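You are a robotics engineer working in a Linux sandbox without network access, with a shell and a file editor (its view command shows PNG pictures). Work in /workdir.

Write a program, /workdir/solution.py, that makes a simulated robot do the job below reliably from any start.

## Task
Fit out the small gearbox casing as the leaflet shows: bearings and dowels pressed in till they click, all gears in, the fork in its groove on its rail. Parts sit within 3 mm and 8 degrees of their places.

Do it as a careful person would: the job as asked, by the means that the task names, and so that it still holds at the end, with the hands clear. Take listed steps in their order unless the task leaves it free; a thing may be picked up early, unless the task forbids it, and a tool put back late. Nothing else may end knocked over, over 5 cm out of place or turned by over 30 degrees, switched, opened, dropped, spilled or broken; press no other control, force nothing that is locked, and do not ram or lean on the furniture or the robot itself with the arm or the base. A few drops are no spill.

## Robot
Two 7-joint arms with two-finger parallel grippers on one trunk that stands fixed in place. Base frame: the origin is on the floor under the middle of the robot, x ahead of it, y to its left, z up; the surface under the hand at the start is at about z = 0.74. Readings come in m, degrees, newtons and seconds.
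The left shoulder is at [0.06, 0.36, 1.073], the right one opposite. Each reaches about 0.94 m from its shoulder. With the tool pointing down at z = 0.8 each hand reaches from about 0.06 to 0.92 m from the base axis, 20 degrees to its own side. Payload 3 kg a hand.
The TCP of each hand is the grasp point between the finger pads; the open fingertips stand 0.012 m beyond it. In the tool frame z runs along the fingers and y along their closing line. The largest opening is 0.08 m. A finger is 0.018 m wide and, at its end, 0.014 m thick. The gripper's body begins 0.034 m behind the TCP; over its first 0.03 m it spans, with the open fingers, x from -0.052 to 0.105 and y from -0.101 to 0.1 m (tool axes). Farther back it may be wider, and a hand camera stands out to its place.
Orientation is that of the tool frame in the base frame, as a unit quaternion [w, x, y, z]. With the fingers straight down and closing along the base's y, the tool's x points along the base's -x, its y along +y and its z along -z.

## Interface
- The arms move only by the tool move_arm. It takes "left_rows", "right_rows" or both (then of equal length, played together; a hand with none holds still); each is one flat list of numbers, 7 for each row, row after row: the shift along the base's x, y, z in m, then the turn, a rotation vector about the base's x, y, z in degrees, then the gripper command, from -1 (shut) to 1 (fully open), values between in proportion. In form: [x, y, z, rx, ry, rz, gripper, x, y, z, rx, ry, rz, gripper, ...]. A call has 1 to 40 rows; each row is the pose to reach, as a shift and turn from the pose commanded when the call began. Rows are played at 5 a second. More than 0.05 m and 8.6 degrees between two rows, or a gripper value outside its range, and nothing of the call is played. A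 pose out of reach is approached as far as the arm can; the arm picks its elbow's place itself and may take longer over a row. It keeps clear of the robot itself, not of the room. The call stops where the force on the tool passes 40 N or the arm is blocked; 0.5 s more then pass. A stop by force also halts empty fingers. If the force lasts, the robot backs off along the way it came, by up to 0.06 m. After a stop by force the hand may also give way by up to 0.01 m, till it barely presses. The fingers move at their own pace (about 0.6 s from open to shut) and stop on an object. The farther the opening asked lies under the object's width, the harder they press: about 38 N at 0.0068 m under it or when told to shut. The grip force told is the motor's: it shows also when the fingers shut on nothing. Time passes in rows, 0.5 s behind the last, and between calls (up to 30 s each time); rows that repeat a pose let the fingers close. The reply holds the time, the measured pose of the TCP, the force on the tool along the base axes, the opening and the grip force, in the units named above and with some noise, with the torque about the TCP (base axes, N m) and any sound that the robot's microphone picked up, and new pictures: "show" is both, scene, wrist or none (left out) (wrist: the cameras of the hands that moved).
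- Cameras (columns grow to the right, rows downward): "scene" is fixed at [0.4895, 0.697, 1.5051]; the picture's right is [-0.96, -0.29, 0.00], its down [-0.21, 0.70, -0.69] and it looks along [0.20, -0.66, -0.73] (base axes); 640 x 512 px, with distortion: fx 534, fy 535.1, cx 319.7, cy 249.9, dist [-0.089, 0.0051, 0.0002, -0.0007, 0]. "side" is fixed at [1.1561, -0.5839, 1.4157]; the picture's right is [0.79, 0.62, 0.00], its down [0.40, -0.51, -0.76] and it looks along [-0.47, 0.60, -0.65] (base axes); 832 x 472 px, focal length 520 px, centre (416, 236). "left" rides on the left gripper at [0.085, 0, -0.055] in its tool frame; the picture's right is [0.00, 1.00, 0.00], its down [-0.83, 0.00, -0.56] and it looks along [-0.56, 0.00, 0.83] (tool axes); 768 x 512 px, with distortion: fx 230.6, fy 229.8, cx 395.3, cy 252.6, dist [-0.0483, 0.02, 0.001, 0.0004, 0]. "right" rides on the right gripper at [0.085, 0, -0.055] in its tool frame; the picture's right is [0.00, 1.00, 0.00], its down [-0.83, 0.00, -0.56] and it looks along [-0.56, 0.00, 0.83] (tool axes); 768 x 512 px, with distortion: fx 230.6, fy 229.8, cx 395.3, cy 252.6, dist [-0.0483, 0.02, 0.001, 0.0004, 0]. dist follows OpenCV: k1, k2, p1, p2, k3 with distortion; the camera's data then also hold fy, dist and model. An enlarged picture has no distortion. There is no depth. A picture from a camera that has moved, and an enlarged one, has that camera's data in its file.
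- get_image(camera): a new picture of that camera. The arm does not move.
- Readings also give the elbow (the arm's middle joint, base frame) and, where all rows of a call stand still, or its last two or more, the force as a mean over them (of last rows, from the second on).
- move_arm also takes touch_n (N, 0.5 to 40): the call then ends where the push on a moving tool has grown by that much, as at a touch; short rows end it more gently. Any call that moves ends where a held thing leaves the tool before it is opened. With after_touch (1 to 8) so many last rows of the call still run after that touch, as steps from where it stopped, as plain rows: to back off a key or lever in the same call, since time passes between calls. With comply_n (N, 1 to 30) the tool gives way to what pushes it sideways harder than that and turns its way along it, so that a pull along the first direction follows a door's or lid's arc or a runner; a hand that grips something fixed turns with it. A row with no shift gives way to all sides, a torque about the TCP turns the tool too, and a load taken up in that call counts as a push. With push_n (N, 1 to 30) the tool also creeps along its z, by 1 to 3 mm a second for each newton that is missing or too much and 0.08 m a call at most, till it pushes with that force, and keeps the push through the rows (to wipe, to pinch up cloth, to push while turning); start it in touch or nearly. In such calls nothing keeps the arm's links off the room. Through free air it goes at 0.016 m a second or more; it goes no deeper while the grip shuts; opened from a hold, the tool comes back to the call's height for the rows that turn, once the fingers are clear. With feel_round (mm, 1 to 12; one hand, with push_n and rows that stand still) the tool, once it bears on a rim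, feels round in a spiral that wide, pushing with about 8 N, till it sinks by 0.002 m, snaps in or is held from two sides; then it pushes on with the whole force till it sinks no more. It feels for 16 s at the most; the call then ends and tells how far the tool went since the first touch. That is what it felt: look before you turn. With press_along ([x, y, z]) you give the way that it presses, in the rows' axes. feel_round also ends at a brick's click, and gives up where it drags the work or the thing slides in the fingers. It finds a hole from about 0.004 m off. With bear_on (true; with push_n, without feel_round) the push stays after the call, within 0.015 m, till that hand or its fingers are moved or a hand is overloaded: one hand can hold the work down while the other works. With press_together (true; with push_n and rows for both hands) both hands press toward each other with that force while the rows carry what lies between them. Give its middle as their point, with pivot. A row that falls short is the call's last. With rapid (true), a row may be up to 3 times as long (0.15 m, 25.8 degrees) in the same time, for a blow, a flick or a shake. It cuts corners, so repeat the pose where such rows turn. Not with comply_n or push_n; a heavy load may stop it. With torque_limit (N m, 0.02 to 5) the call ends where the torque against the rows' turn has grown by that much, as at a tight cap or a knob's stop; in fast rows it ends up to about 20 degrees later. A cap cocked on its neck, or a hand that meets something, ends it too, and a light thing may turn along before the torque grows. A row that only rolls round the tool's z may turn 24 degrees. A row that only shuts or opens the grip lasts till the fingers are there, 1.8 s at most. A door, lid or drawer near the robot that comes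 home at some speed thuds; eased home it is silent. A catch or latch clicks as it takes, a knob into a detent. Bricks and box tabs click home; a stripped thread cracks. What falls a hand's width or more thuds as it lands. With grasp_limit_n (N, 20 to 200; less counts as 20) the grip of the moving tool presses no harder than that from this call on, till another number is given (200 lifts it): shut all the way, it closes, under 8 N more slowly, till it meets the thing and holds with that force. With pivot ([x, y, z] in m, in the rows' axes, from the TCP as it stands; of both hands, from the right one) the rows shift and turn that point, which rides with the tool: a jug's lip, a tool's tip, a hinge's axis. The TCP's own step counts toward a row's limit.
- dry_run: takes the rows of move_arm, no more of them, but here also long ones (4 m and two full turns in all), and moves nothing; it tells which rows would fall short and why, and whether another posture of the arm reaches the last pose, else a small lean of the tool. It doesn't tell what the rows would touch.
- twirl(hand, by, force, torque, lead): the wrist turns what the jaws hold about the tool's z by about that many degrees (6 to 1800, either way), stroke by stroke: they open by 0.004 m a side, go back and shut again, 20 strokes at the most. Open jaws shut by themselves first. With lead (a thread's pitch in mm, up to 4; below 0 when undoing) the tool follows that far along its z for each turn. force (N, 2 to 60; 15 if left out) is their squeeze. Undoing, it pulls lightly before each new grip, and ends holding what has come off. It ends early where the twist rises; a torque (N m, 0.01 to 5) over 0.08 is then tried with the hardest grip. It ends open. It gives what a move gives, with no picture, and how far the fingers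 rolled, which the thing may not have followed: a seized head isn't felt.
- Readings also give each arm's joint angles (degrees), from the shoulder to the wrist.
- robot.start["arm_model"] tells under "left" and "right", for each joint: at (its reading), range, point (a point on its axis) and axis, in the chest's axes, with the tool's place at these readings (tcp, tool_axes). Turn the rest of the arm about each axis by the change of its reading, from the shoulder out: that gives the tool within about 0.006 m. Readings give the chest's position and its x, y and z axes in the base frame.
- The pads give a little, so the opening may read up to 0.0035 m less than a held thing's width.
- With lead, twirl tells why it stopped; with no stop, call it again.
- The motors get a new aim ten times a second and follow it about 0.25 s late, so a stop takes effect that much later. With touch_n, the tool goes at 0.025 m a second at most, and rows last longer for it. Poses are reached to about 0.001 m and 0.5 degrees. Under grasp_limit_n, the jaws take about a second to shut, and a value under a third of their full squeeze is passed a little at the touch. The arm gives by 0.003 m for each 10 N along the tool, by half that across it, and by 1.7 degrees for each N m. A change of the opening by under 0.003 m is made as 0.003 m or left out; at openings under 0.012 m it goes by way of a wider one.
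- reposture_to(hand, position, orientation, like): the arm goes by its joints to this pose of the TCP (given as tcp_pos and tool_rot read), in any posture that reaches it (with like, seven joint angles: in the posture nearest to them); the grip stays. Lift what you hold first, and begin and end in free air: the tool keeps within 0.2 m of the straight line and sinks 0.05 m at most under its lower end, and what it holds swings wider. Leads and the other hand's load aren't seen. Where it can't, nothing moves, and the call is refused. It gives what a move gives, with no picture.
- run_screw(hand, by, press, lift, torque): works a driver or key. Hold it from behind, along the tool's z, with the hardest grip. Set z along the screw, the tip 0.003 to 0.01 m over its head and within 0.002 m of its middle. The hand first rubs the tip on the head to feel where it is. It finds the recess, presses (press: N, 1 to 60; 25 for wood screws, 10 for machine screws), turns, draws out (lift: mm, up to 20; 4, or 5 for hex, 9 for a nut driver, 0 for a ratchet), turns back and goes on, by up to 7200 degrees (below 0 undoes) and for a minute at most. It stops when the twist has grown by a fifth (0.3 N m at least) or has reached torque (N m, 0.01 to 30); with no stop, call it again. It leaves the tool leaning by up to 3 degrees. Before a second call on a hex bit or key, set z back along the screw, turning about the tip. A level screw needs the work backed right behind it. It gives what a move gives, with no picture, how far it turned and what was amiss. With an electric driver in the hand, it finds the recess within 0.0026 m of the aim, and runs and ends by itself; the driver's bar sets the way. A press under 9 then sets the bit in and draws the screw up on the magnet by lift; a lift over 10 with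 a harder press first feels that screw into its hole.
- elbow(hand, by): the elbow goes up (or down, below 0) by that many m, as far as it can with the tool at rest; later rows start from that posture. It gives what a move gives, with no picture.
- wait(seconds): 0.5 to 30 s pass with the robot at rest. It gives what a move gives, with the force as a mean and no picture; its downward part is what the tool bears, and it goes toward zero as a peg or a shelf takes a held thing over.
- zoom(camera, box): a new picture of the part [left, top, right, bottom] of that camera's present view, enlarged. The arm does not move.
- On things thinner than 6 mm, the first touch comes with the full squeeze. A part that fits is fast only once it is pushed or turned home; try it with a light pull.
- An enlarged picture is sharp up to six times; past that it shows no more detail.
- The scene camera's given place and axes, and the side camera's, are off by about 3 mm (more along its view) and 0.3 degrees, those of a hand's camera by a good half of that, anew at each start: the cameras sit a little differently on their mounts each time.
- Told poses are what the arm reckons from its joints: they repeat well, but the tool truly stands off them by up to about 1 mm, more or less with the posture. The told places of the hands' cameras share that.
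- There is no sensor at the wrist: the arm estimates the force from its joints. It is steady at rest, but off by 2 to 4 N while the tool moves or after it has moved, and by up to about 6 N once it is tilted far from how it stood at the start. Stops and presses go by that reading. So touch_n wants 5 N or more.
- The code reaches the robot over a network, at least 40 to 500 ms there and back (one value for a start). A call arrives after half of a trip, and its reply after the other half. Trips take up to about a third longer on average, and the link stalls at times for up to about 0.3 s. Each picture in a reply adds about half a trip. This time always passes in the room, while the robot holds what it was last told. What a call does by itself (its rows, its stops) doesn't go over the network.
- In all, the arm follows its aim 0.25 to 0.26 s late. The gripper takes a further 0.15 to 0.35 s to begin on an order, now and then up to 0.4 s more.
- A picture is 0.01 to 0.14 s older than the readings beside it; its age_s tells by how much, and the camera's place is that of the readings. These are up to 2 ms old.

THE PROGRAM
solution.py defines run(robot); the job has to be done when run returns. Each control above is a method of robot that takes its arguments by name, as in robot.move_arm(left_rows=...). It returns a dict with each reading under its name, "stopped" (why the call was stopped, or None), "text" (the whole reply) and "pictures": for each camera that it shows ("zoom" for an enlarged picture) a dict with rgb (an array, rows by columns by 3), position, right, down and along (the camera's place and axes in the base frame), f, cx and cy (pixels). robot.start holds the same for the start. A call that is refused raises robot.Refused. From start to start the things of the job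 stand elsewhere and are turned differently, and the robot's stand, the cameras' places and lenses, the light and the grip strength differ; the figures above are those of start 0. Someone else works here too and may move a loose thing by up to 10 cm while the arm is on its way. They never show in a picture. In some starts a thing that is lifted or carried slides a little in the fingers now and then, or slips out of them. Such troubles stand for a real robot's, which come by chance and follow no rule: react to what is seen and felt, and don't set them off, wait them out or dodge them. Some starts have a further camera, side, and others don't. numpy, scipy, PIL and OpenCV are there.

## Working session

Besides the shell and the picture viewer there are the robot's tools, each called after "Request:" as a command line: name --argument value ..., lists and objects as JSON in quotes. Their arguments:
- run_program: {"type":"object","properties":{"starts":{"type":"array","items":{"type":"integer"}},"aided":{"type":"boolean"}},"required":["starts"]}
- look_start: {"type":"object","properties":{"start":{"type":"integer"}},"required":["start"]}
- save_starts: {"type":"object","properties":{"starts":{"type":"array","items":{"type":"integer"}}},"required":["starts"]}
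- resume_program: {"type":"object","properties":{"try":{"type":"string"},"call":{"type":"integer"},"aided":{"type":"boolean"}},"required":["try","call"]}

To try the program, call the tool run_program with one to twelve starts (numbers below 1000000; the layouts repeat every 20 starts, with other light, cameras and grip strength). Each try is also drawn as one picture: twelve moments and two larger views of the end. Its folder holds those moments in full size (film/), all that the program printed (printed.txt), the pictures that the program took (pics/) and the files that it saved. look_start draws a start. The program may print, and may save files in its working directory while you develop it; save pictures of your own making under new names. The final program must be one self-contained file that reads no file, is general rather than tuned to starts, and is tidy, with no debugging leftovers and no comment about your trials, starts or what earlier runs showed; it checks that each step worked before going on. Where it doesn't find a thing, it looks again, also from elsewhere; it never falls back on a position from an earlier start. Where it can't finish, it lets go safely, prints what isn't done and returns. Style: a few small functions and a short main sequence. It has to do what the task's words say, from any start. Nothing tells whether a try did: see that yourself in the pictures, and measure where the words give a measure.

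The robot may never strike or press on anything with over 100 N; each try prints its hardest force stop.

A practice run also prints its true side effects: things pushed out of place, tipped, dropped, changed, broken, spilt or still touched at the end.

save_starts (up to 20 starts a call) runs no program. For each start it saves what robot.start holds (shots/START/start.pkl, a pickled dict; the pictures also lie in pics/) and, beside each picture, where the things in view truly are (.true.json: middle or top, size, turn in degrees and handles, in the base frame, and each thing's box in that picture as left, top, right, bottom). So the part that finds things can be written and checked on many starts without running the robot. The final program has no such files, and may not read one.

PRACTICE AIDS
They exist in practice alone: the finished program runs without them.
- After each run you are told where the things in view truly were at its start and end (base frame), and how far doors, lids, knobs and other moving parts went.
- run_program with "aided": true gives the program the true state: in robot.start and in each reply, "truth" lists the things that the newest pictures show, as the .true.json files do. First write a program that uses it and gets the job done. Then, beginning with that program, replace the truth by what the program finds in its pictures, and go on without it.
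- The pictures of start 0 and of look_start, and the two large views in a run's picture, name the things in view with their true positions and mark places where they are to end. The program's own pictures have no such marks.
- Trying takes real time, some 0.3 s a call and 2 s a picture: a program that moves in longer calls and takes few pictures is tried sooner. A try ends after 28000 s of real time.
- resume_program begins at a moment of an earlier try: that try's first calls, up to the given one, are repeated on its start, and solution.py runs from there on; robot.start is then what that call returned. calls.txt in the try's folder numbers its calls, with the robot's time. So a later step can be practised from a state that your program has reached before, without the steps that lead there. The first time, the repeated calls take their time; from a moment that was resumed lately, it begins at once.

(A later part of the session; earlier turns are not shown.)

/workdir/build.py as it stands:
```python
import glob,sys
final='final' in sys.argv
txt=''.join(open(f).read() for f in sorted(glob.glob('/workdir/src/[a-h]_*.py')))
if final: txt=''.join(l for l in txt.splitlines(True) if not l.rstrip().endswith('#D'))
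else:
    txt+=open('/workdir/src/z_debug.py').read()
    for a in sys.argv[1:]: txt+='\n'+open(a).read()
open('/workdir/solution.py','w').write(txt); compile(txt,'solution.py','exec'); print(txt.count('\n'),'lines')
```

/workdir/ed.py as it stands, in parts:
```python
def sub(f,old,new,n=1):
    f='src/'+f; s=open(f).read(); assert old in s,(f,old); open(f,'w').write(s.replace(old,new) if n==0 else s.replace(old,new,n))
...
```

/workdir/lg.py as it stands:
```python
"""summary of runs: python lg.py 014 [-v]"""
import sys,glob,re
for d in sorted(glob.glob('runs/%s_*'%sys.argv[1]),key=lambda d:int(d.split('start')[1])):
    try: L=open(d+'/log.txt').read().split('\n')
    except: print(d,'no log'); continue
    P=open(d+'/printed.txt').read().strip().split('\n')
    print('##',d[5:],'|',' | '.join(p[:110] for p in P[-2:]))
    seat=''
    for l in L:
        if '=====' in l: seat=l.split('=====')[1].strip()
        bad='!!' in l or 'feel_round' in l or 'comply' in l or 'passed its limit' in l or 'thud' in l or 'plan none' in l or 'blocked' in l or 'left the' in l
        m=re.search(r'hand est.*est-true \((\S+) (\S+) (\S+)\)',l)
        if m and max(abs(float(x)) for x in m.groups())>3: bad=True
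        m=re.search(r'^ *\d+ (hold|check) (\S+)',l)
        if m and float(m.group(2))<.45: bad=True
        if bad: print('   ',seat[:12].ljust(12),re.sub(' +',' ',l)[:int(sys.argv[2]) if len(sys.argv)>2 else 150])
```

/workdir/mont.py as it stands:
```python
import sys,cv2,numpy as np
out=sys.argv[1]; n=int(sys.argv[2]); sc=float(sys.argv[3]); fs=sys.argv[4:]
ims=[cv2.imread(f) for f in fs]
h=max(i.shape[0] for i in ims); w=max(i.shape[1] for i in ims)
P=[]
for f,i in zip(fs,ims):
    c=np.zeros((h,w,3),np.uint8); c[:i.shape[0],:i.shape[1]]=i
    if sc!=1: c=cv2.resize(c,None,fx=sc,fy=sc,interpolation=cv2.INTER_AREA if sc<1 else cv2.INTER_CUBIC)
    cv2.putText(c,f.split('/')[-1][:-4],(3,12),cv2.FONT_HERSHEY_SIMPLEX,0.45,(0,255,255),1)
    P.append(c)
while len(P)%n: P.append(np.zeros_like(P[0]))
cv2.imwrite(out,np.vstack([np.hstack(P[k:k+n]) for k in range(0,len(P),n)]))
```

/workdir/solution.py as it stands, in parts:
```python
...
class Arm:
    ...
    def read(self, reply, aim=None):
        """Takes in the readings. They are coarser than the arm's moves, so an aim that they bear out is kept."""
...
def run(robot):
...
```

```bash
cd /workdir; python lg.py 027 150 | head -120; cat show.sh
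```

```text
## 027_start140 | All parts are fitted. | fitted 12 clock 558.8 cpu 68 calls 344
    red bearing   63 !! the red bearing is no longer where it was seen
    third bearin  183 mv r 10 push_n,press_along at (726.7 -40.6 792.1) err (1.33 -0.09 -2.13) 0.00 F (0.40 -0.20 0.60) w 2.00 g 0.00 q [28,55,-3,76,3,50,54] heard: sn
## 027_start141 | All parts are fitted. | fitted 12 clock 652.4 cpu 72 calls 375
    far dowel     454 plan none
    far dowel     484 plan none
## 027_start144 | All parts are fitted. | fitted 12 clock 704.0 cpu 84 calls 357
    third bearin  176 mv r 14 at (496.3 -134.3 844.2) err (-78.4 -114.3 6.1) 45.28 F (0.80 0.60 0.30) w 0.00 g 28.50 q [19,14,8,139,-5,26,31] stopped in row 4 (right h
    third bearin  176 !! again: the hand was stopped on its way
    third bearin  176 !! the hand was stopped on its way
    drive shaft   437 mv l 5 push_n,feel_round,press_along at (571.9 -21.1 853.2) err (-2.60 -1.10 -19.0) 0.00 F (2.70 -1.40 -3.20) w 13.80 g 36.90 q [-4,61,41,78,10,8
## 027_start145 | All parts are fitted. | fitted 12 clock 839.0 cpu 198 calls 438
    layshaft      228 plan none
    layshaft      238 !! the layshaft is no longer where it was seen
    layshaft      263 plan none
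    layshaft      291 mv l 18 at (750.6 220.9 862.5) err (228.3 54.0 -28.4) 94.18 F (2.20 -1.00 1.00) w 0.00 g 30.20 q [-2,64,25,50,-16,92,17] stopped in row 3 (left h
    layshaft      291 !! the hand was stopped on its way
    layshaft      328 plan none
    layshaft      415 plan none
    layshaft      451 plan none
    layshaft      462 !! the layshaft is no longer where it was seen
    far dowel     748 mv l 5 push_n,feel_round,press_along at (687.3 140.6 815.4) err (-0.40 0.10 -3.90) 0.00 F (0.90 -0.30 3.40) w 8.70 g 38.80 q [6,41,15,99,-15,41,-
    near dowel    768 plan none
## 027_start148 | All parts are fitted. | fitted 12 clock 677.0 cpu 98 calls 363
    red bearing   123 mv r 4 at (625.1 57.7 810.2) err (-0.46 -0.02 -20.8) 0.00 F (-0.20 -1.50 3.20) w 46.40 g 0.00 q [61,51,-30,88,30,49,-55] stopped in row 2 (right 
    far dowel     501 plan none
## 027_start149 | All parts are fitted. | fitted 12 clock 1193.3 cpu 315 calls 527
    layshaft      273 !! the layshaft is no longer where it was seen
    layshaft      317 plan none
    layshaft      335 !! the fingers missed the layshaft
    layshaft      360 plan none
    drive shaft   509 mv l 18 at (519.7 376.5 945.5) err (-3.92 289.9 -1.26) 0.00 F (0.40 2.40 -0.40) w 0.00 g 33.40 q [-51,-6,49,144,6,40,-7] heard: thud | stopped in
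    drive shaft   509 !! again: the hand was stopped on its way
    drive shaft   509 !! the hand was stopped on its way
    far dowel     1024 plan none
## 027_start151 | All parts are fitted. | fitted 12 clock 765.6 cpu 64 calls 366
    final drive   351 mv l 5 push_n,feel_round,press_along at (673.3 156.1 826.0) err (-2.10 -0.20 -8.4) 1.37 F (-2.10 -2.90 -4.20) w 16.80 g 38.70 q [19,53,1,71,-6,84
    far dowel     631 hand est (617.5 1.99 817.2) tilt 0.16 low 54.58 est-true (-0.49 -0.01 3.18) true tilt 1.00
## 027_start152 | All parts are fitted. | fitted 12 clock 605.4 cpu 75 calls 359
## 027_start154 | All parts are fitted. | fitted 12 clock 610.9 cpu 70 calls 369
    near dowel    499 mv r 18 at (597.6 -220.2 852.2) err (-0.45 -0.43 -0.09) 0.00 F (-0.50 0.10 -1.10) w 0.00 g 25.40 q [-59,62,62,118,10,48,42] stopped in row 18 (ri
    near dowel    499 !! again: the hand was stopped on its way
    near dowel    499 !! the hand was stopped on its way
    near dowel    521 !! the dowel is no longer where it was seen
    near dowel    543 !! again: the dowel has turned too far in the fingers
    near dowel    543 !! the dowel has turned too far in the fingers
## 027_start155 | All parts are fitted. | fitted 12 clock 762.8 cpu 76 calls 404
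    red bearing   111 mv r 15 at (659.9 -219.9 843.3) err (-15.1 -226.3 4.94) 30.30 F (-0.60 0.60 -1.80) w 0.00 g 26.00 q [53,40,-42,111,38,44,-56] stopped in row 3 (r
    red bearing   111 !! again: the hand was stopped on its way
    red bearing   111 !! the hand was stopped on its way
    reverse gear  365 mv r 10 at (725.1 -219.9 847.6) err (15.7 -128.5 -30.9) 30.17 F (-0.30 0.50 -0.30) w 0.00 g 26.50 q [133,-68,-114,100,-57,48,-39] stopped in row 
    reverse gear  365 !! again: the hand was stopped on its way
    reverse gear  365 !! the hand was stopped on its way
    far dowel     543 plan none
    near dowel    685 mv r 18 at (570.0 -244.5 841.0) err (-18.1 -29.3 -5.9) 61.26 F (-0.10 -1.10 -1.20) w 0.00 g 24.50 q [-58,49,65,127,-36,44,-66] stopped in row 10 
    near dowel    685 !! again: the hand was stopped on its way
    near dowel    685 !! the hand was stopped on its way
## 027_start156 | All parts are fitted. | fitted 12 clock 714.5 cpu 98 calls 358
    near dowel    693 mv r 5 push_n,feel_round,press_along at (571.6 -157.2 805.5) err (0.10 -0.40 -4.70) 1.61 F (-3.60 1.40 1.70) w 8.40 g 43.90 q [-19,52,21,107,62,8
## 027_start157 | All parts are fitted. | fitted 12 clock 635.9 cpu 70 calls 382
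    far dowel     442 !! again: the dowel has turned too far in the fingers
    far dowel     442 !! the dowel has turned too far in the fingers
    far dowel     481 !! again: the dowel has turned too far in the fingers
    far dowel     481 !! the dowel has turned too far in the fingers
    far dowel     519 !! again: the dowel has turned too far in the fingers
    far dowel     519 !! the dowel has turned too far in the fingers
#!/bin/bash
grep -v " pic " runs/$1/log.txt | awk -v a=$2 -v b=$3 '$1>=a && $1<=b' | sed 's/  */ /g; s/the force on the tool changed by as much as was asked.*/touch/; s/; the commanded pose.*//; s/stopped in row/stop/; s/ g [0-9.]* q [^ ]*//; s/push_n,feel_round,press_along/FEEL/; s/the \(left\|right\) tool went since the first touch/went/' | cut -c1-${4:-200}
```

```bash
cd /workdir; ./show.sh 027_start157 405 600 220; grep " pic " runs/027_start157/log.txt | awk '$1>405 && $1<600'
```

```text
 408 mv r 8 touch_n at (725.1 -83.2 936.1) err (-0.38 0.52 -0.44) 0.00 F (0.00 1.10 0.10) w 9.20 
 408 hold 0.99 shift (-0.03 -0.09 -0.03) rot (-0.05 0.01 0.00) w 9.20
 408 hand est (724.4 -82.7 894.1) tilt 0.30 low 90.50 est-true (-0.60 -0.66 -0.92) true tilt 0.00
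 408 refit (-0.26 -0.10 -0.12) 0.15 0.03 0.48
 410 over est (724.5 -83.2 887.4) tilt 0.00 low 84.00
 414 mv r 18 touch_n at (724.8 -83.3 893.8) err (-0.13 -0.16 -0.65) 0.00 F (0.00 0.70 0.70) w 9.20 
 419 mv r 18 touch_n at (724.8 -83.3 858.6) err (0.27 0.04 -0.10) 0.00 F (-0.40 -1.10 1.00) w 9.20 
 419 mv r 1 touch_n at (724.8 -83.3 858.6) err (0.17 0.04 -0.10) 0.00 F (-0.50 -1.10 0.50) w 9.20 
 419 depth (0.00 0.00 0.00)
 422 check 1.18 (0.18 0.15 0.02) 0.07
 422 check est (724.7 -83.0 816.4) tilt 0.07 low 13.02 est-true (-0.31 0.04 -0.55) true tilt 0.00
 422 ===== far dowel
 426 seen dowel 1.05 (-68.8 -274.4 23.2) t9
 426 plan 2.0 r pick(y21 t11) place(y210 t20) -> far dowel contact 11.0
 428 close dowel 0.96 (-0.09 0.42 -0.16) 6.21
 428 part est (655.5 -269.6 763.4) tilt 5.79 low -6.55 est-true (0.47 0.44 0.37) true tilt 0.00
 428 plan 2.0 r pick(y25 t14) place(y210 t20) -> far dowel contact 11.5
 432 mv r 6 touch_n at (654.8 -269.9 774.0) err (-0.28 -0.15 0.37) 0.00 F (-0.90 0.00 1.00) w 15.40 
 442 hold 0.98 shift (-0.46 -0.04 -0.54) rot (0.02 6.1 -0.03) w 8.70
 442 hand est (786.8 90.9 850.6) tilt 6.03 low 88.63 est-true (-1.23 -0.12 0.56) true tilt 6.00
 442 refit (0.24 -0.22 0.23) 0.08 0.19 0.47
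 442 replan 10.37
 442 !! again: the dowel has turned too far in the fingers
 442 !! the dowel has turned too far in the fingers
 457 mv r 15 touch_n at (654.9 -270.7 774.6) err (0.11 -0.86 0.63) 0.00 F (-1.10 0.30 1.10) w 9.00 
 460 ===== far dowel
 462 seen dowel 1.05 (-67.9 -274.7 23.2) t11
 462 plan 1.9 r pick(y17 t9) place(y210 t20) -> far dowel contact 11.5
 464 close wide 0.85
 464 close dowel 0.86 (-0.61 0.34 -0.30) 8.34
 464 part est (656.0 -269.8 762.8) tilt 7.80 low -7.52 est-true (1.00 0.16 -0.25) true tilt 0.00
 464 plan 1.9 r pick(y20 t12) place(y210 t20) -> far dowel contact 11.0
 469 mv r 6 touch_n at (655.1 -270.2 774.0) err (0.23 -0.74 -0.40) 0.00 F (-1.00 0.30 1.40) w 16.10 
 481 hold 0.93 shift (-1.86 -0.05 2.79) rot (0.03 6.4 0.01) w 9.00
 481 hand est (788.2 92.6 853.3) tilt 6.09 low 91.17 est-true (0.20 0.57 2.34) true tilt 7.00
 481 refit (0.06 0.01 0.08) 0.08 0.16 0.46
 481 replan 26.37
 481 !! again: the dowel has turned too far in the fingers
 481 !! the dowel has turned too far in the fingers
 496 mv r 15 touch_n at (655.5 -270.4 774.9) err (0.43 -0.25 0.90) 0.00 F (-0.60 0.20 0.70) w 9.00 
 498 ===== far dowel
 500 seen dowel 1.04 (-67.9 -274.6 23.1) t10
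 500 plan 1.9 r pick(y15 t10) place(y210 t20) -> far dowel contact 11.0
 504 close dowel 0.91 (-0.23 0.14 -0.22) 7.30
 504 part est (656.3 -269.9 763.0) tilt 6.54 low -7.26 est-true (0.26 0.07 0.02) true tilt 0.00
 504 plan 2.0 r pick(y16 t13) place(y210 t20) -> far dowel contact 11.0
 508 mv r 6 touch_n at (655.5 -270.2 774.2) err (-0.36 0.06 0.39) 0.00 F (0.40 -0.50 0.60) w 15.60 
 519 hold 1.06 shift (-0.26 -0.04 -0.01) rot (-0.01 6.6 0.03) w 8.70
 519 hand est (786.9 91.2 851.5) tilt 6.58 low 89.27 est-true (-1.09 0.15 0.55) true tilt 7.00
 519 refit (0.04 0.30 0.04) 0.10 0.18 0.46
 519 replan 13.27
 519 !! again: the dowel has turned too far in the fingers
 519 !! the dowel has turned too far in the fingers
 534 mv r 15 touch_n at (655.5 -270.2 774.2) err (0.05 -0.05 0.31) 0.00 F (-1.60 0.40 2.70) w 8.70 
 537 ===== far dowel
 539 seen dowel 1.04 (-68.1 -275.1 23.0) t8
 539 plan 2.0 r pick(y17 t12) place(y210 t20) -> far dowel contact 11.0
 541 close dowel 0.95 (-0.23 0.41 -0.03) 5.95
 541 part est (655.1 -270.3 763.5) tilt 0.00 low -6.36 est-true (-0.87 -0.34 0.46) true tilt 0.00
 541 plan 1.9 r pick(y15 t20) place(y30 t20) -> far dowel contact 11.0
 546 mv r 6 touch_n at (655.1 -270.3 774.8) err (-0.00 0.14 0.29) 0.00 F (0.40 0.10 1.20) w 16.10 
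 551 mv r 18 at (776.5 62.5 902.8) err (0.09 -0.70 1.61) 0.00 F (-0.10 1.20 -0.60) w 8.70 
 554 hold 1.18 shift (-0.15 -0.07 -0.85) rot (-0.03 -0.28 0.01) w 8.70
 554 hand est (786.7 91.1 850.0) tilt 0.59 low 88.17 est-true (-1.31 -0.90 0.04) true tilt 0.00
 554 refit (0.07 -0.40 -0.39) 0.13 0.03 0.62
 557 mv r 8 touch_n at (786.7 90.7 827.9) err (-0.15 -0.50 0.21) 0.00 F (-0.20 0.80 1.00) w 8.70 
 557 hold 1.13 shift (-0.00 -0.06 -0.01) rot (-0.02 -0.28 0.00) w 8.70
 557 hand est (786.4 90.2 815.7) tilt 0.33 low 54.28 est-true (-1.58 -0.80 -0.25) true tilt 0.00
 557 refit (-0.25 0.15 0.23) 0.17 0.01 0.55
 560 over est (786.4 90.7 808.9) tilt 0.00 low 47.25
 562 mv r 6 touch_n at (786.5 90.8 815.9) err (-0.07 -0.06 3.23) 0.00 F (-1.30 1.10 5.5) w 8.70 
 564 mv r 10 push_n,press_along at (787.2 91.1 814.7) err (0.70 0.30 -1.20) 0.00 F (0.20 2.60 6.4) w 8.70 
 564 depth (0.63 0.24 2.03)
 567 mv r 4 at (786.8 90.8 853.0) err (-0.40 -0.30 -3.70) 0.00 F (-0.90 0.80 0.10) w 15.90 
 567 check 0.71 (-0.23 0.09 -0.49) 0.39
 567 check est (786.1 90.8 799.4) tilt 0.39 low 37.73 est-true (-1.86 -1.18 -3.57) true tilt 3.00
 579 mv l 5 touch_n at (786.9 90.0 826.6) err (0.51 -0.72 2.14) 0.00 F (-0.40 -1.80 2.40) w 0.00 
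 581 mv l 6 push_n,press_along at (788.3 89.3 826.1) err (1.40 -0.70 -0.50) 0.00 F (-5.7 0.70 18.6) w 0.00 
 583 mv l 10 push_n,press_along at (788.3 89.3 826.1) err (0.60 0.10 -0.60) 0.00 F (-11.2 2.00 31.1) w 0.00 
 586 mv l 10 push_n,press_along at (788.2 89.0 821.0) err (-0.10 -0.30 -5.1) 0.00 F (-10.4 1.90 28.7) w 0.00 heard: snap
 586 press 1.34 True
 587 mv l 2 at (784.8 92.3 833.2) err (-1.59 1.58 -19.8) 0.00 F (-0.90 -1.20 -2.20) w 0.00 
 588 ===== near dowel
 596 seen dowel 1.24 (74.6 -241.2 16.8) t90
 596 plan 3.0 r pick(y10 t10) place(y-75 t80) -> near dowel contact 13.0
 598 close dowel 1.07 (-0.45 -0.09 0.50) 90.17
 598 part est (799.7 -236.1 756.8) tilt 90.00 low 0.29 est-true (-0.28 -0.07 -0.19) true tilt 90.00
 598 plan 2.9 r pick(y10 t10) place(y-75 t80) -> near dowel contact 13.0
  408       pic d075_hand call 256
  408       pic d076_casing call 257
  422       pic d077_check call 265
  426       pic d078_seen call 268
  428       pic d079_close call 270
  442       pic d080_hand call 277
  442       pic d081_casing call 278
  462       pic d082_seen call 286
  464       pic d083_close call 288
  481       pic d084_hand call 297
  481       pic d085_casing call 298
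  500       pic d086_seen call 306
  504       pic d087_close call 309
  519       pic d088_hand call 316
  519       pic d089_casing call 317
  539       pic d090_seen call 325
  541       pic d091_close call 327
  554       pic d092_hand call 334
  554       pic d093_casing call 335
  557       pic d094_hand call 338
  557       pic d095_casing call 339
  567       pic d096_check call 346
  596       pic d097_seen call 358
  598       pic d098_close call 360
```

```bash
cd /workdir; ./show.sh 027_start149 250 420 200; grep " pic " runs/027_start149/log.txt | awk '$1>250 && $1<420'
```

```text
 252 hold 0.99 shift (-0.35 0.01 0.06) rot (-0.01 0.29 -0.00) w 17.30
 252 hand est (525.3 156.9 860.7) tilt 0.10 low 64.90 est-true (0.29 -0.12 -0.32) true tilt 1.00
 252 refit (-0.25 -0.24 -0.24) 0.17 0.07 0.48
 258 mv l 8 touch_n at (525.4 157.0 856.0) err (0.30 0.22 0.00) 0.00 F (2.10 0.30 -6.8) w 17.30 
 258 hold 0.99 shift (-0.06 -0.01 0.10) rot (-0.02 0.01 0.00) w 17.30
 258 hand est (525.3 157.3 825.7) tilt 0.12 low 30.18 est-true (0.34 0.28 -0.26) true tilt 1.00
 258 refit (0.12 -0.16 0.17) 0.14 0.13 0.51
 262 over est (525.2 156.8 818.7) tilt 0.00 low 23.00
 265 mv l 12 touch_n at (525.6 156.9 828.0) err (-0.24 0.69 0.23) 0.00 F (1.50 0.40 -6.8) w 17.30 
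 265 depth (0.00 0.00 0.00)
 268 check 0.99 (-0.08 0.20 -0.90) 0.48
 268 check est (525.1 157.0 796.3) tilt 0.48 low 0.53 est-true (0.13 0.04 -0.70) true tilt 0.00
 268 ===== layshaft
 270 seen layshaft 1.07 (-139.8 40.0 56.4) t1; selector rail 1.11 (-93.9 161.3 99.2) t0
 270 plan 0.4 l pick(y0 t1) place(y0 t0) -> layshaft contact 15.5
 273 close wide 0.29
 273 close layshaft 0.26 (2.06 -4.20 2.14) 8.30
 273 !! the layshaft is no longer where it was seen
 275 ===== layshaft
 277 seen selector rail 1.12 (-93.5 161.4 98.6) t0; layshaft 0.66 (-30.9 101.7 38.4) t60; layshaft 0.67 (-123.9 16.3 55.8) t18
 288 seen selector rail 1.09 (-94.8 161.6 97.8) t0; layshaft 0.67 (-18.3 108.5 37.7) t61
 298 seen layshaft 0.65 (-120.4 18.0 38.5) t61
 304 seen selector rail 0.94 (-93.0 162.1 98.6) t0; layshaft 0.71 (-29.2 101.7 36.6) t61; layshaft 0.67 (-120.4 20.2 39.1) t58
 310 seen selector rail 1.31 (-94.7 160.7 100.0) t0
 317 seen layshaft 1.14 (-118.0 15.9 36.0) t135
 317 plan none
 322 close wide 0.79
 322 close layshaft 0.79 (-0.56 -1.47 -0.77) 134.87
 322 part est (403.4 123.6 781.1) tilt 134.84 low -2.83 est-true (-0.56 -0.39 -0.85) true tilt 133.00
 322 turn over
 333 mv l 6 touch_n at (391.4 139.8 801.2) err (0.55 0.34 0.41) 0.00 F (1.90 -0.20 0.50) w 19.50 
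 335 !! the fingers missed the layshaft
 338 ===== layshaft
 352 seen selector rail 1.03 (-94.6 161.1 99.1) t0; layshaft 0.86 (-117.1 16.2 33.3) t134
 360 seen layshaft 0.92 (-116.8 15.9 34.3) t135
 360 plan none
 363 untwisted left (-17.8 -40.0 -0.80 162.7 -0.40 57.1 -18.5)
 368 close wide 0.68
 368 close layshaft 0.68 (0.14 0.42 0.43) 134.50
 368 part est (405.3 125.6 780.8) tilt 134.51 low -3.24 est-true (0.27 0.61 -1.20) true tilt 133.00
 368 turn over
 382 mv l 6 touch_n at (392.7 141.6 800.8) err (0.01 0.18 0.18) 0.00 F (0.70 0.40 0.40) w 19.20 
 391 mv l 6 touch_n at (373.2 124.5 775.7) err (-0.82 0.06 0.22) 0.00 F (0.80 1.50 -1.60) w 10.90 
 396 ===== layshaft
 401 seen selector rail 1.04 (-93.9 161.6 99.3) t0; layshaft 0.86 (-131.8 38.7 38.1) t59
 401 plan 1.7 l pick(y39 t9) place(y-195 t50) -> layshaft contact 14.5
 414 close wide 0.68
 414 close layshaft 0.77 (-0.10 -0.23 0.81) 60.99
 414 part est (387.4 138.4 775.1) tilt 60.05 low -0.67 est-true (-0.64 -0.62 0.10) true tilt 61.00
 414 plan 1.5 l pick(y39 t10) place(y-195 t50) -> layshaft contact 14.5
 420 mv l 6 touch_n at (409.3 156.0 791.3) err (0.56 -0.65 -0.16) 0.00 F (1.40 1.00 -0.40) w 20.50 
  252       pic d042_hand call 145
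  252       pic d043_casing call 146
  258       pic d044_hand call 149
  258       pic d045_casing call 150
  268       pic d046_check call 155
  270       pic d047_seen call 157
  273       pic d048_close call 159
  277       pic d049_seen call 162
  288       pic d050_seen call 166
  298       pic d051_seen call 169
  304       pic d052_seen call 171
  310       pic d053_seen call 174
  317       pic d054_seen call 177
  322       pic d055_close call 179
  352       pic d056_seen call 192
  360       pic d057_seen call 195
  368       pic d058_close call 198
  401       pic d059_seen call 213
  414       pic d060_close call 215
```

```bash
cd /workdir; ./show.sh 027_start149 495 960 160 | grep -v " mv " | head -90
```

```text
 498 seen drive shaft 1.11 (-5.4 343.1 74.8) t0
 498 plan 0.4 l pick(y-0 t0) place(y-0 t0) -> drive shaft contact 16.5
 501 close drive shaft 1.10 (0.52 -0.03 0.45) 0.05
 501 part est (519.1 448.0 790.4) tilt 0.00 low 0.64 est-true (0.14 -0.00 0.43) true tilt 0.00
 501 plan 0.3 l pick(y-0 t0) place(y-0 t0) -> drive shaft contact 16.0
 509 !! again: the hand was stopped on its way
 509 !! the hand was stopped on its way
 509 ===== drive shaft
 511 seen selector rail 1.43 (-93.9 159.0 100.3) t0
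 518 seen 
 528 seen selector rail 1.29 (-94.5 158.8 100.0) t0
 534 seen selector rail 1.34 (-93.9 158.5 99.8) t1
 541 seen 
 550 seen selector rail 1.28 (-94.5 158.7 99.9) t0
 556 seen selector fork 1.01 (23.9 -345.5 20.3) t1; dowel 1.14 (-66.7 -303.8 17.2) t93
 569 seen dowel 0.91 (-66.7 -303.6 17.7) t88; drive shaft 0.68 (-202.2 -99.9 57.3) t44
 584 untwisted left (-17.7 -40.1 -0.70 162.8 -0.50 56.9 -17.7)
 593 seen 
 609 seen selector rail 1.34 (-94.0 158.5 99.9) t1
 616 seen 
 627 seen selector rail 1.30 (-94.3 158.9 99.9) t0
 634 seen selector fork 1.00 (23.7 -345.5 20.5) t1; dowel 1.08 (-66.9 -303.8 17.4) t95; drive shaft 0.66 (-201.7 -234.2 57.6) t45
 650 seen 
 665 seen selector rail 1.32 (-94.2 158.5 99.7) t1
 671 untwisted left (-17.6 -39.9 -0.70 162.7 -0.80 57.1 -17.8)
 677 seen 
 687 seen selector rail 1.28 (-94.5 158.8 100.1) t0
 694 seen selector fork 1.01 (23.7 -345.5 20.4) t1; dowel 1.06 (-66.9 -303.8 17.4) t95
 707 seen dowel 0.90 (-66.7 -303.8 17.4) t87
 716 seen selector rail 1.21 (-94.0 160.9 100.9) t1; drive shaft 0.68 (-201.8 -33.0 58.0) t43
 723 seen drive shaft 0.66 (-227.7 -56.5 74.6) t16
 742 seen 
 757 untwisted left (-17.6 -40.0 -0.90 162.7 -0.50 57.2 -18.2)
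 761 seen selector rail 1.33 (-94.2 158.6 99.7) t1
 768 seen 
 779 seen selector rail 1.28 (-94.5 159.2 100.1) t0
 785 seen selector fork 0.99 (24.1 -345.5 20.3) t0; dowel 1.04 (-66.5 -303.7 17.7) t97
 797 seen dowel 0.91 (-66.1 -303.6 18.0) t89
 806 seen selector rail 1.19 (-93.9 160.4 101.2) t1
 816 seen selector rail 1.26 (-94.4 159.6 99.9) t0
 829 seen 
 845 seen drive shaft 1.00 (-3.35 500.1 16.2) t86
 860 seen drive shaft 1.12 (-4.93 500.5 16.9) t87
 860 plan 3.0 l pick(y-90 t22) place(y-225 t65) -> drive shaft contact 16.0
 864 close wide 0.73
 864 close drive shaft 0.71 (1.04 -0.47 2.56) 85.07
 864 part est (520.9 630.2 757.0) tilt 86.18 low 0.08 est-true (0.86 1.17 -0.01) true tilt 86.00
 864 plan 2.4 l pick(y-90 t26) place(y-180 t60) -> drive shaft contact 16.5
 880 hold 0.84 shift (-0.16 -0.03 0.35) rot (-0.05 1.33 0.03) w 13.80
 880 hand est (525.4 58.4 874.4) tilt 1.53 low 64.49 est-true (0.43 -0.55 -0.59) true tilt 0.00
 880 refit wide 0.34 0.35
 880 refit (1.71 0.04 0.64) -0.03 0.12 0.34
 888 hold 0.91 shift (-0.16 -0.02 0.03) rot (-0.04 -0.26 -0.00) w 13.80
 888 hand est (525.2 58.5 840.0) tilt 0.61 low 29.49 est-true (0.15 0.46 -1.02) true tilt 1.00
 888 refit (0.19 0.53 0.24) 0.07 0.14 0.38
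 893 over est (526.1 59.3 833.7) tilt 0.00 low 23.00
 896 depth (0.00 0.00 0.00)
 899 check 0.99 (0.13 -0.51 -0.82) 1.20
 899 check est (525.8 58.9 811.4) tilt 1.20 low 0.58 est-true (0.76 -0.12 -0.64) true tilt 0.00
 899 ===== selector fork
 909 seen selector fork 1.02 (19.1 -346.4 17.8) t0; dowel 1.22 (71.8 -275.4 15.2) t92
 909 plan 0.9 r pick(y-73 t0) place(y-60 t0) -> selector fork contact 8.0
 913 close wide 0.79
 913 close selector fork 0.79 (0.19 0.16 1.46) 1.34
 913 part est (546.7 -235.6 753.7) tilt 0.00 low 0.12 est-true (-1.27 0.37 -0.31) true tilt 1.00
 913 plan 0.6 r pick(y-73 t0) place(y-60 t0) -> selector fork contact 8.0
 924 hold 0.72 shift (0.41 -0.05 -0.65) rot (-0.15 -0.97 -0.10) w 19.80
 924 hand est (526.1 8.9 877.3) tilt 0.95 low 104.09 est-true (-0.89 -0.08 -0.74) true tilt 0.00
 924 refit (-1.65 -0.49 -0.32) -0.07 0.01 0.42
 930 hold 0.69 shift (0.12 -0.12 -0.09) rot (-0.13 -0.19 -0.05) w 19.80
 930 hand est (524.7 8.8 843.3) tilt 0.37 low 70.37 est-true (-0.33 -0.19 -0.69) true tilt 0.00
 930 refit (-0.09 -0.04 -0.64) -0.05 0.01 0.45
 946 check 0.94 (0.10 0.77 0.07) 2.07
 946 check est (524.6 37.3 824.9) tilt 2.07 low 52.89 est-true (-0.38 0.31 -1.10) true tilt 2.00
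 946 ===== selector rail
 952 seen selector rail 0.84 (-93.5 160.2 100.5) t0
 952 plan 0.5 l pick(y30 t0) place(y45 t0) -> selector rail contact 14.0
 955 close wide 0.80
 955 close selector rail 0.83 (-0.83 -0.20 1.70) 0.56
 955 part est (429.8 264.5 798.0) tilt 0.00 low -18.24 est-true (-0.16 -0.46 0.97) true tilt 0.00
 955 plan 0.4 l pick(y30 t0) place(y45 t0) -> selector rail contact 14.0
```

```bash
cd /workdir; python mont.py m1.png 3 0.8 runs/027_start149/d046_check.jpg runs/027_start149/d047_seen.jpg runs/027_start149/d048_close.jpg runs/027_start149/d049_seen.jpg runs/027_start149/d054_seen.jpg runs/027_start149/d055_close.jpg; ./show.sh 027_start145 215 470 170 | grep -v "hand est\|refit\|hold"
```

```text
 216 over est (625.4 107.2 819.0) tilt 0.00 low 23.00
 219 mv l 12 touch_n at (625.8 107.1 828.3) err (0.18 -0.02 -0.26) 0.00 F (1.00 -1.60 -4.20) w 17.10 
 219 depth (0.00 0.00 0.00)
 222 check 0.94 (0.13 0.21 -1.08) 0.17
 222 check est (625.6 107.4 796.4) tilt 0.17 low 0.40 est-true (0.56 0.36 -0.59) true tilt 0.00
 222 ===== layshaft
 224 seen layshaft 0.73 (151.4 165.8 27.9) t59; layshaft 0.67 (37.2 95.0 48.4) t61
 228 seen layshaft 0.83 (151.6 166.0 24.5) t137
 228 plan none
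 238 close wide 0.38
 238 close layshaft 0.42 (1.12 -1.71 1.91) 145.02
 238 !! the layshaft is no longer where it was seen
 240 ===== layshaft
 242 seen layshaft 0.88 (152.5 164.6 24.4) t134
 263 seen layshaft 0.81 (152.4 165.6 24.2) t135
 263 plan none
 281 close wide 0.87
 281 close layshaft 0.89 (-0.72 -0.14 1.00) 133.23
 281 part est (770.9 221.1 771.9) tilt 133.15 low -0.62 est-true (-1.07 0.09 1.91) true tilt 133.00
 281 turn over
 288 mv l 6 touch_n at (750.1 220.7 791.4) err (-0.03 -0.38 0.32) 0.00 F (1.00 -0.50 1.10) w 19.40 
 291 mv l 18 at (750.6 220.9 862.5) err (228.3 54.0 -28.4) 94.18 F (2.20 -1.00 1.00) w 0.00 stop 3 (left hand): the held thing left the tool
 291 !! the hand was stopped on its way
 294 ===== layshaft
 296 seen layshaft 0.87 (311.2 271.3 34.9) t46; layshaft 0.80 (139.4 168.0 44.7) t9; layshaft 0.70 (68.5 45.9 57.3) t13
 328 seen layshaft 0.76 (145.6 164.6 24.0) t135
 328 plan none
 346 close wide 0.87
 346 close layshaft 0.89 (-0.04 0.32 1.30) 133.00
 346 part est (764.6 220.1 771.7) tilt 133.39 low -0.75 est-true (-0.41 0.14 1.74) true tilt 133.00
 346 turn over
 353 mv l 6 touch_n at (743.9 219.4 791.3) err (0.03 -0.60 -0.32) 0.00 F (1.00 0.20 3.00) w 19.40 
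 363 mv l 6 touch_n at (504.1 162.7 807.0) err (-0.02 -0.46 -0.10) 0.00 F (1.10 -0.50 -1.30) w 11.00 
 368 ===== layshaft
 371 untwisted left (-17.8 -40.0 -0.80 162.7 -0.30 57.2 -18.5)
 382 seen reverse gear 1.16 (-119.2 -22.6 25.6) t0; selector rail 0.82 (-93.5 161.1 99.9) t0; selector rail 0.72 (-123.1 59.4 99.8) t2
 389 seen layshaft 0.74 (78.2 22.7 61.8) t33
 402 seen 
 407 seen reverse gear 1.06 (-120.0 -22.6 25.9) t0; layshaft 0.96 (-114.1 50.3 37.0) t136; selector rail 0.80 (-94.4 160.5 100.5) t0
 415 seen layshaft 1.14 (-114.0 50.3 37.3) t133; reverse gear 1.16 (-119.7 -21.7 25.6) t0
 415 plan none
 418 close layshaft 0.91 (-0.22 -0.12 0.41) 133.26
 418 part est (511.2 111.2 784.5) tilt 133.30 low -0.03 est-true (0.18 0.24 2.48) true tilt 133.00
 418 turn over
 424 mv l 6 touch_n at (511.0 132.0 804.0) err (0.92 -0.24 0.17) 0.00 F (1.40 -1.70 0.80) w 19.80 
 430 mv l 6 touch_n at (505.1 162.8 798.3) err (0.44 0.08 0.26) 0.00 F (1.20 -0.50 0.00) w 11.00 
 435 ===== layshaft
 438 seen reverse gear 1.15 (-119.9 -22.7 25.8) t1; layshaft 0.82 (-106.1 79.3 37.0) t60; selector rail 0.70 (-8.4 109.1 11.5) t94; selector rail 0.70 (-94.3 160.5 100.4)
 451 seen selector rail 1.22 (-95.4 160.9 100.1) t0; layshaft 0.78 (-106.3 81.7 43.7) t111; reverse gear 0.71 (-119.8 -22.7 24.2) t2
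 451 plan none
 462 close wide 0.43
 462 close layshaft 0.50 (0.97 -1.27 -1.78) 112.12
 462 !! the layshaft is no longer where it was seen
 464 ===== layshaft
```

View /workdir/m1.png

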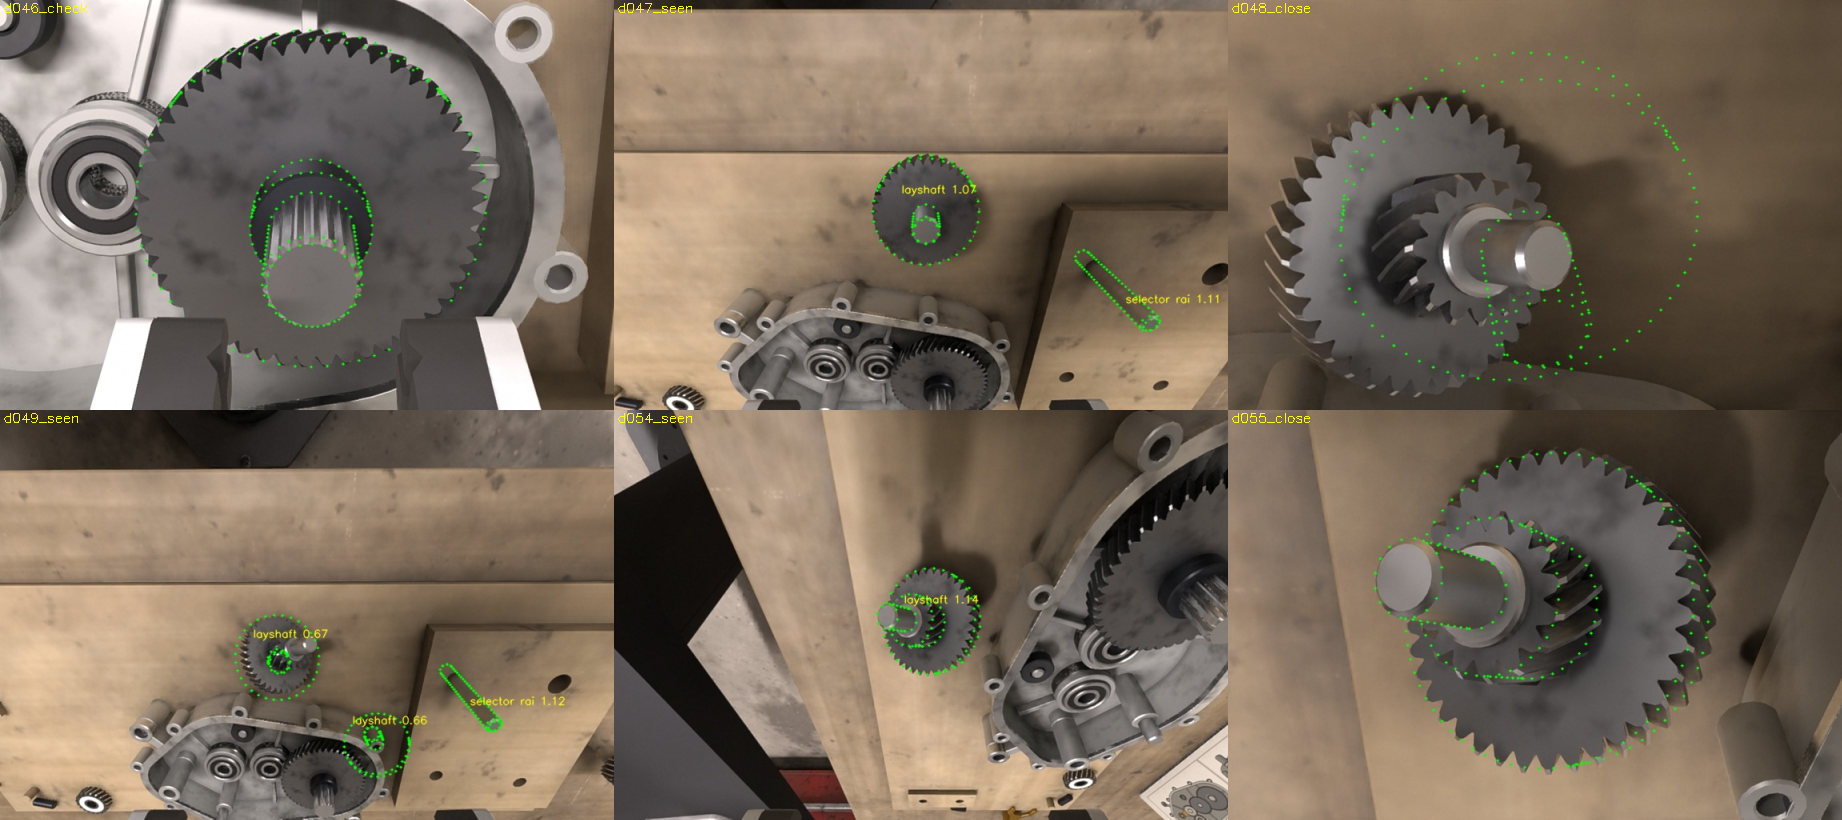

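```bash
cd /workdir; cp -r src src_v7; grep -n '.\{121,\}' src/[a-h]_*.py | grep -v '#D$'; cat ed.py; python - <<'E'
import ast,re,collections
import subprocess
subprocess.run('python build.py final',shell=True)
src=open('solution.py').read(); t=ast.parse(src)
names=collections.Counter(re.findall(r'\w+',re.sub(r'""".*?"""','',src,flags=re.S)))
for n in ast.walk(t):
    if isinstance(n,(ast.FunctionDef,ast.ClassDef)) and names[n.name]<2: print('unused',n.name)
    if isinstance(n,ast.FunctionDef):
        st={x.id for x in ast.walk(n) if isinstance(x,ast.Name) and isinstance(x.ctx,ast.Store)}|{a.arg for a in n.args.args}
        ld={x.id for x in ast.walk(n) if isinstance(x,ast.Name) and isinstance(x.ctx,ast.Load)}
        if st-ld-{'_','self'}: print('unused local',n.name,st-ld-{'_','self'})
        if n.end_lineno-n.lineno>24: print('long',n.name,n.end_lineno-n.lineno+1)
for n in t.body:
    if isinstance(n,ast.Assign):
        for x in ast.walk(n):
            if isinstance(x,ast.Name) and isinstance(x.ctx,ast.Store) and names[x.id]<2: print('unused const',x.id)
at=collections.Counter(x.attr for x in ast.walk(t) if isinstance(x,ast.Attribute) and isinstance(x.ctx,ast.Load))
print({x.attr for x in ast.walk(t) if isinstance(x,ast.Attribute) and isinstance(x.ctx,ast.Store) and not at[x.attr]})
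E
```

```text
src/b_models.py:27:    rest at the tilts given, and at the odd ones after a fall. It is gripped with the TCP at that height on its axis, where it has that width.
src/b_models.py:87:    line((x0, k * (y0 + side), Fork.OVER), (x1, k * (y1 + side), Fork.OVER), step=1) for k in (1, -1) for side in (-2, 2)
src/b_models.py:121:    The part's foot enters at the mouth's height and comes to rest at the foot's. A press fit goes further in from there.
src/b_models.py:212:    finger = [(4.5, -6, 11, x, out) for out in (4, 10.5) for x in (-5, 5)] + [(11, -22, -6, 0, 13), (11, -36, -22, 0, 17)]
src/d_arm.py:132:        rows = [[*(p.pos - self.pose.pos) / 1000, *Rotation.from_matrix(p.rot @ self.pose.rot.T).as_rotvec(degrees=True),
src/f_bench.py:106:        self.search(lambda: all(len(self.noted(kind, 0.8)) >= self.wanted.count(kind) for kind in self.wanted), rounds=1)
src/f_bench.py:239:            return result[1] + sum(fit([other], kind.shape, result[0], [0.3] * 6, screens=screens[1:], reaches=(0.8,))[1]
src/g_work.py:319:        if np.hypot(x, y) < 3 and -3 - seat.press < z < (min(seat.mouth - seat.foot - 1.2, 5) if seat.press else 3) and off.tilt < 7:
def sub(f,old,new,n=1):
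    f='src/'+f; s=open(f).read(); assert old in s,(f,old); open(f,'w').write(s.replace(old,new) if n==0 else s.replace(old,new,n))
def between(f,a,b,new):
    f='src/'+f; s=open(f).read(); i=s.index(a); j=s.index(b,i) if b else len(s); open(f,'w').write(s[:i]+new+s[j:])
1757 lines
long fit 27
long pick 28
unused run
unused __call__
unused __mul__
long rehearse 27
long look_close 28
set()
```

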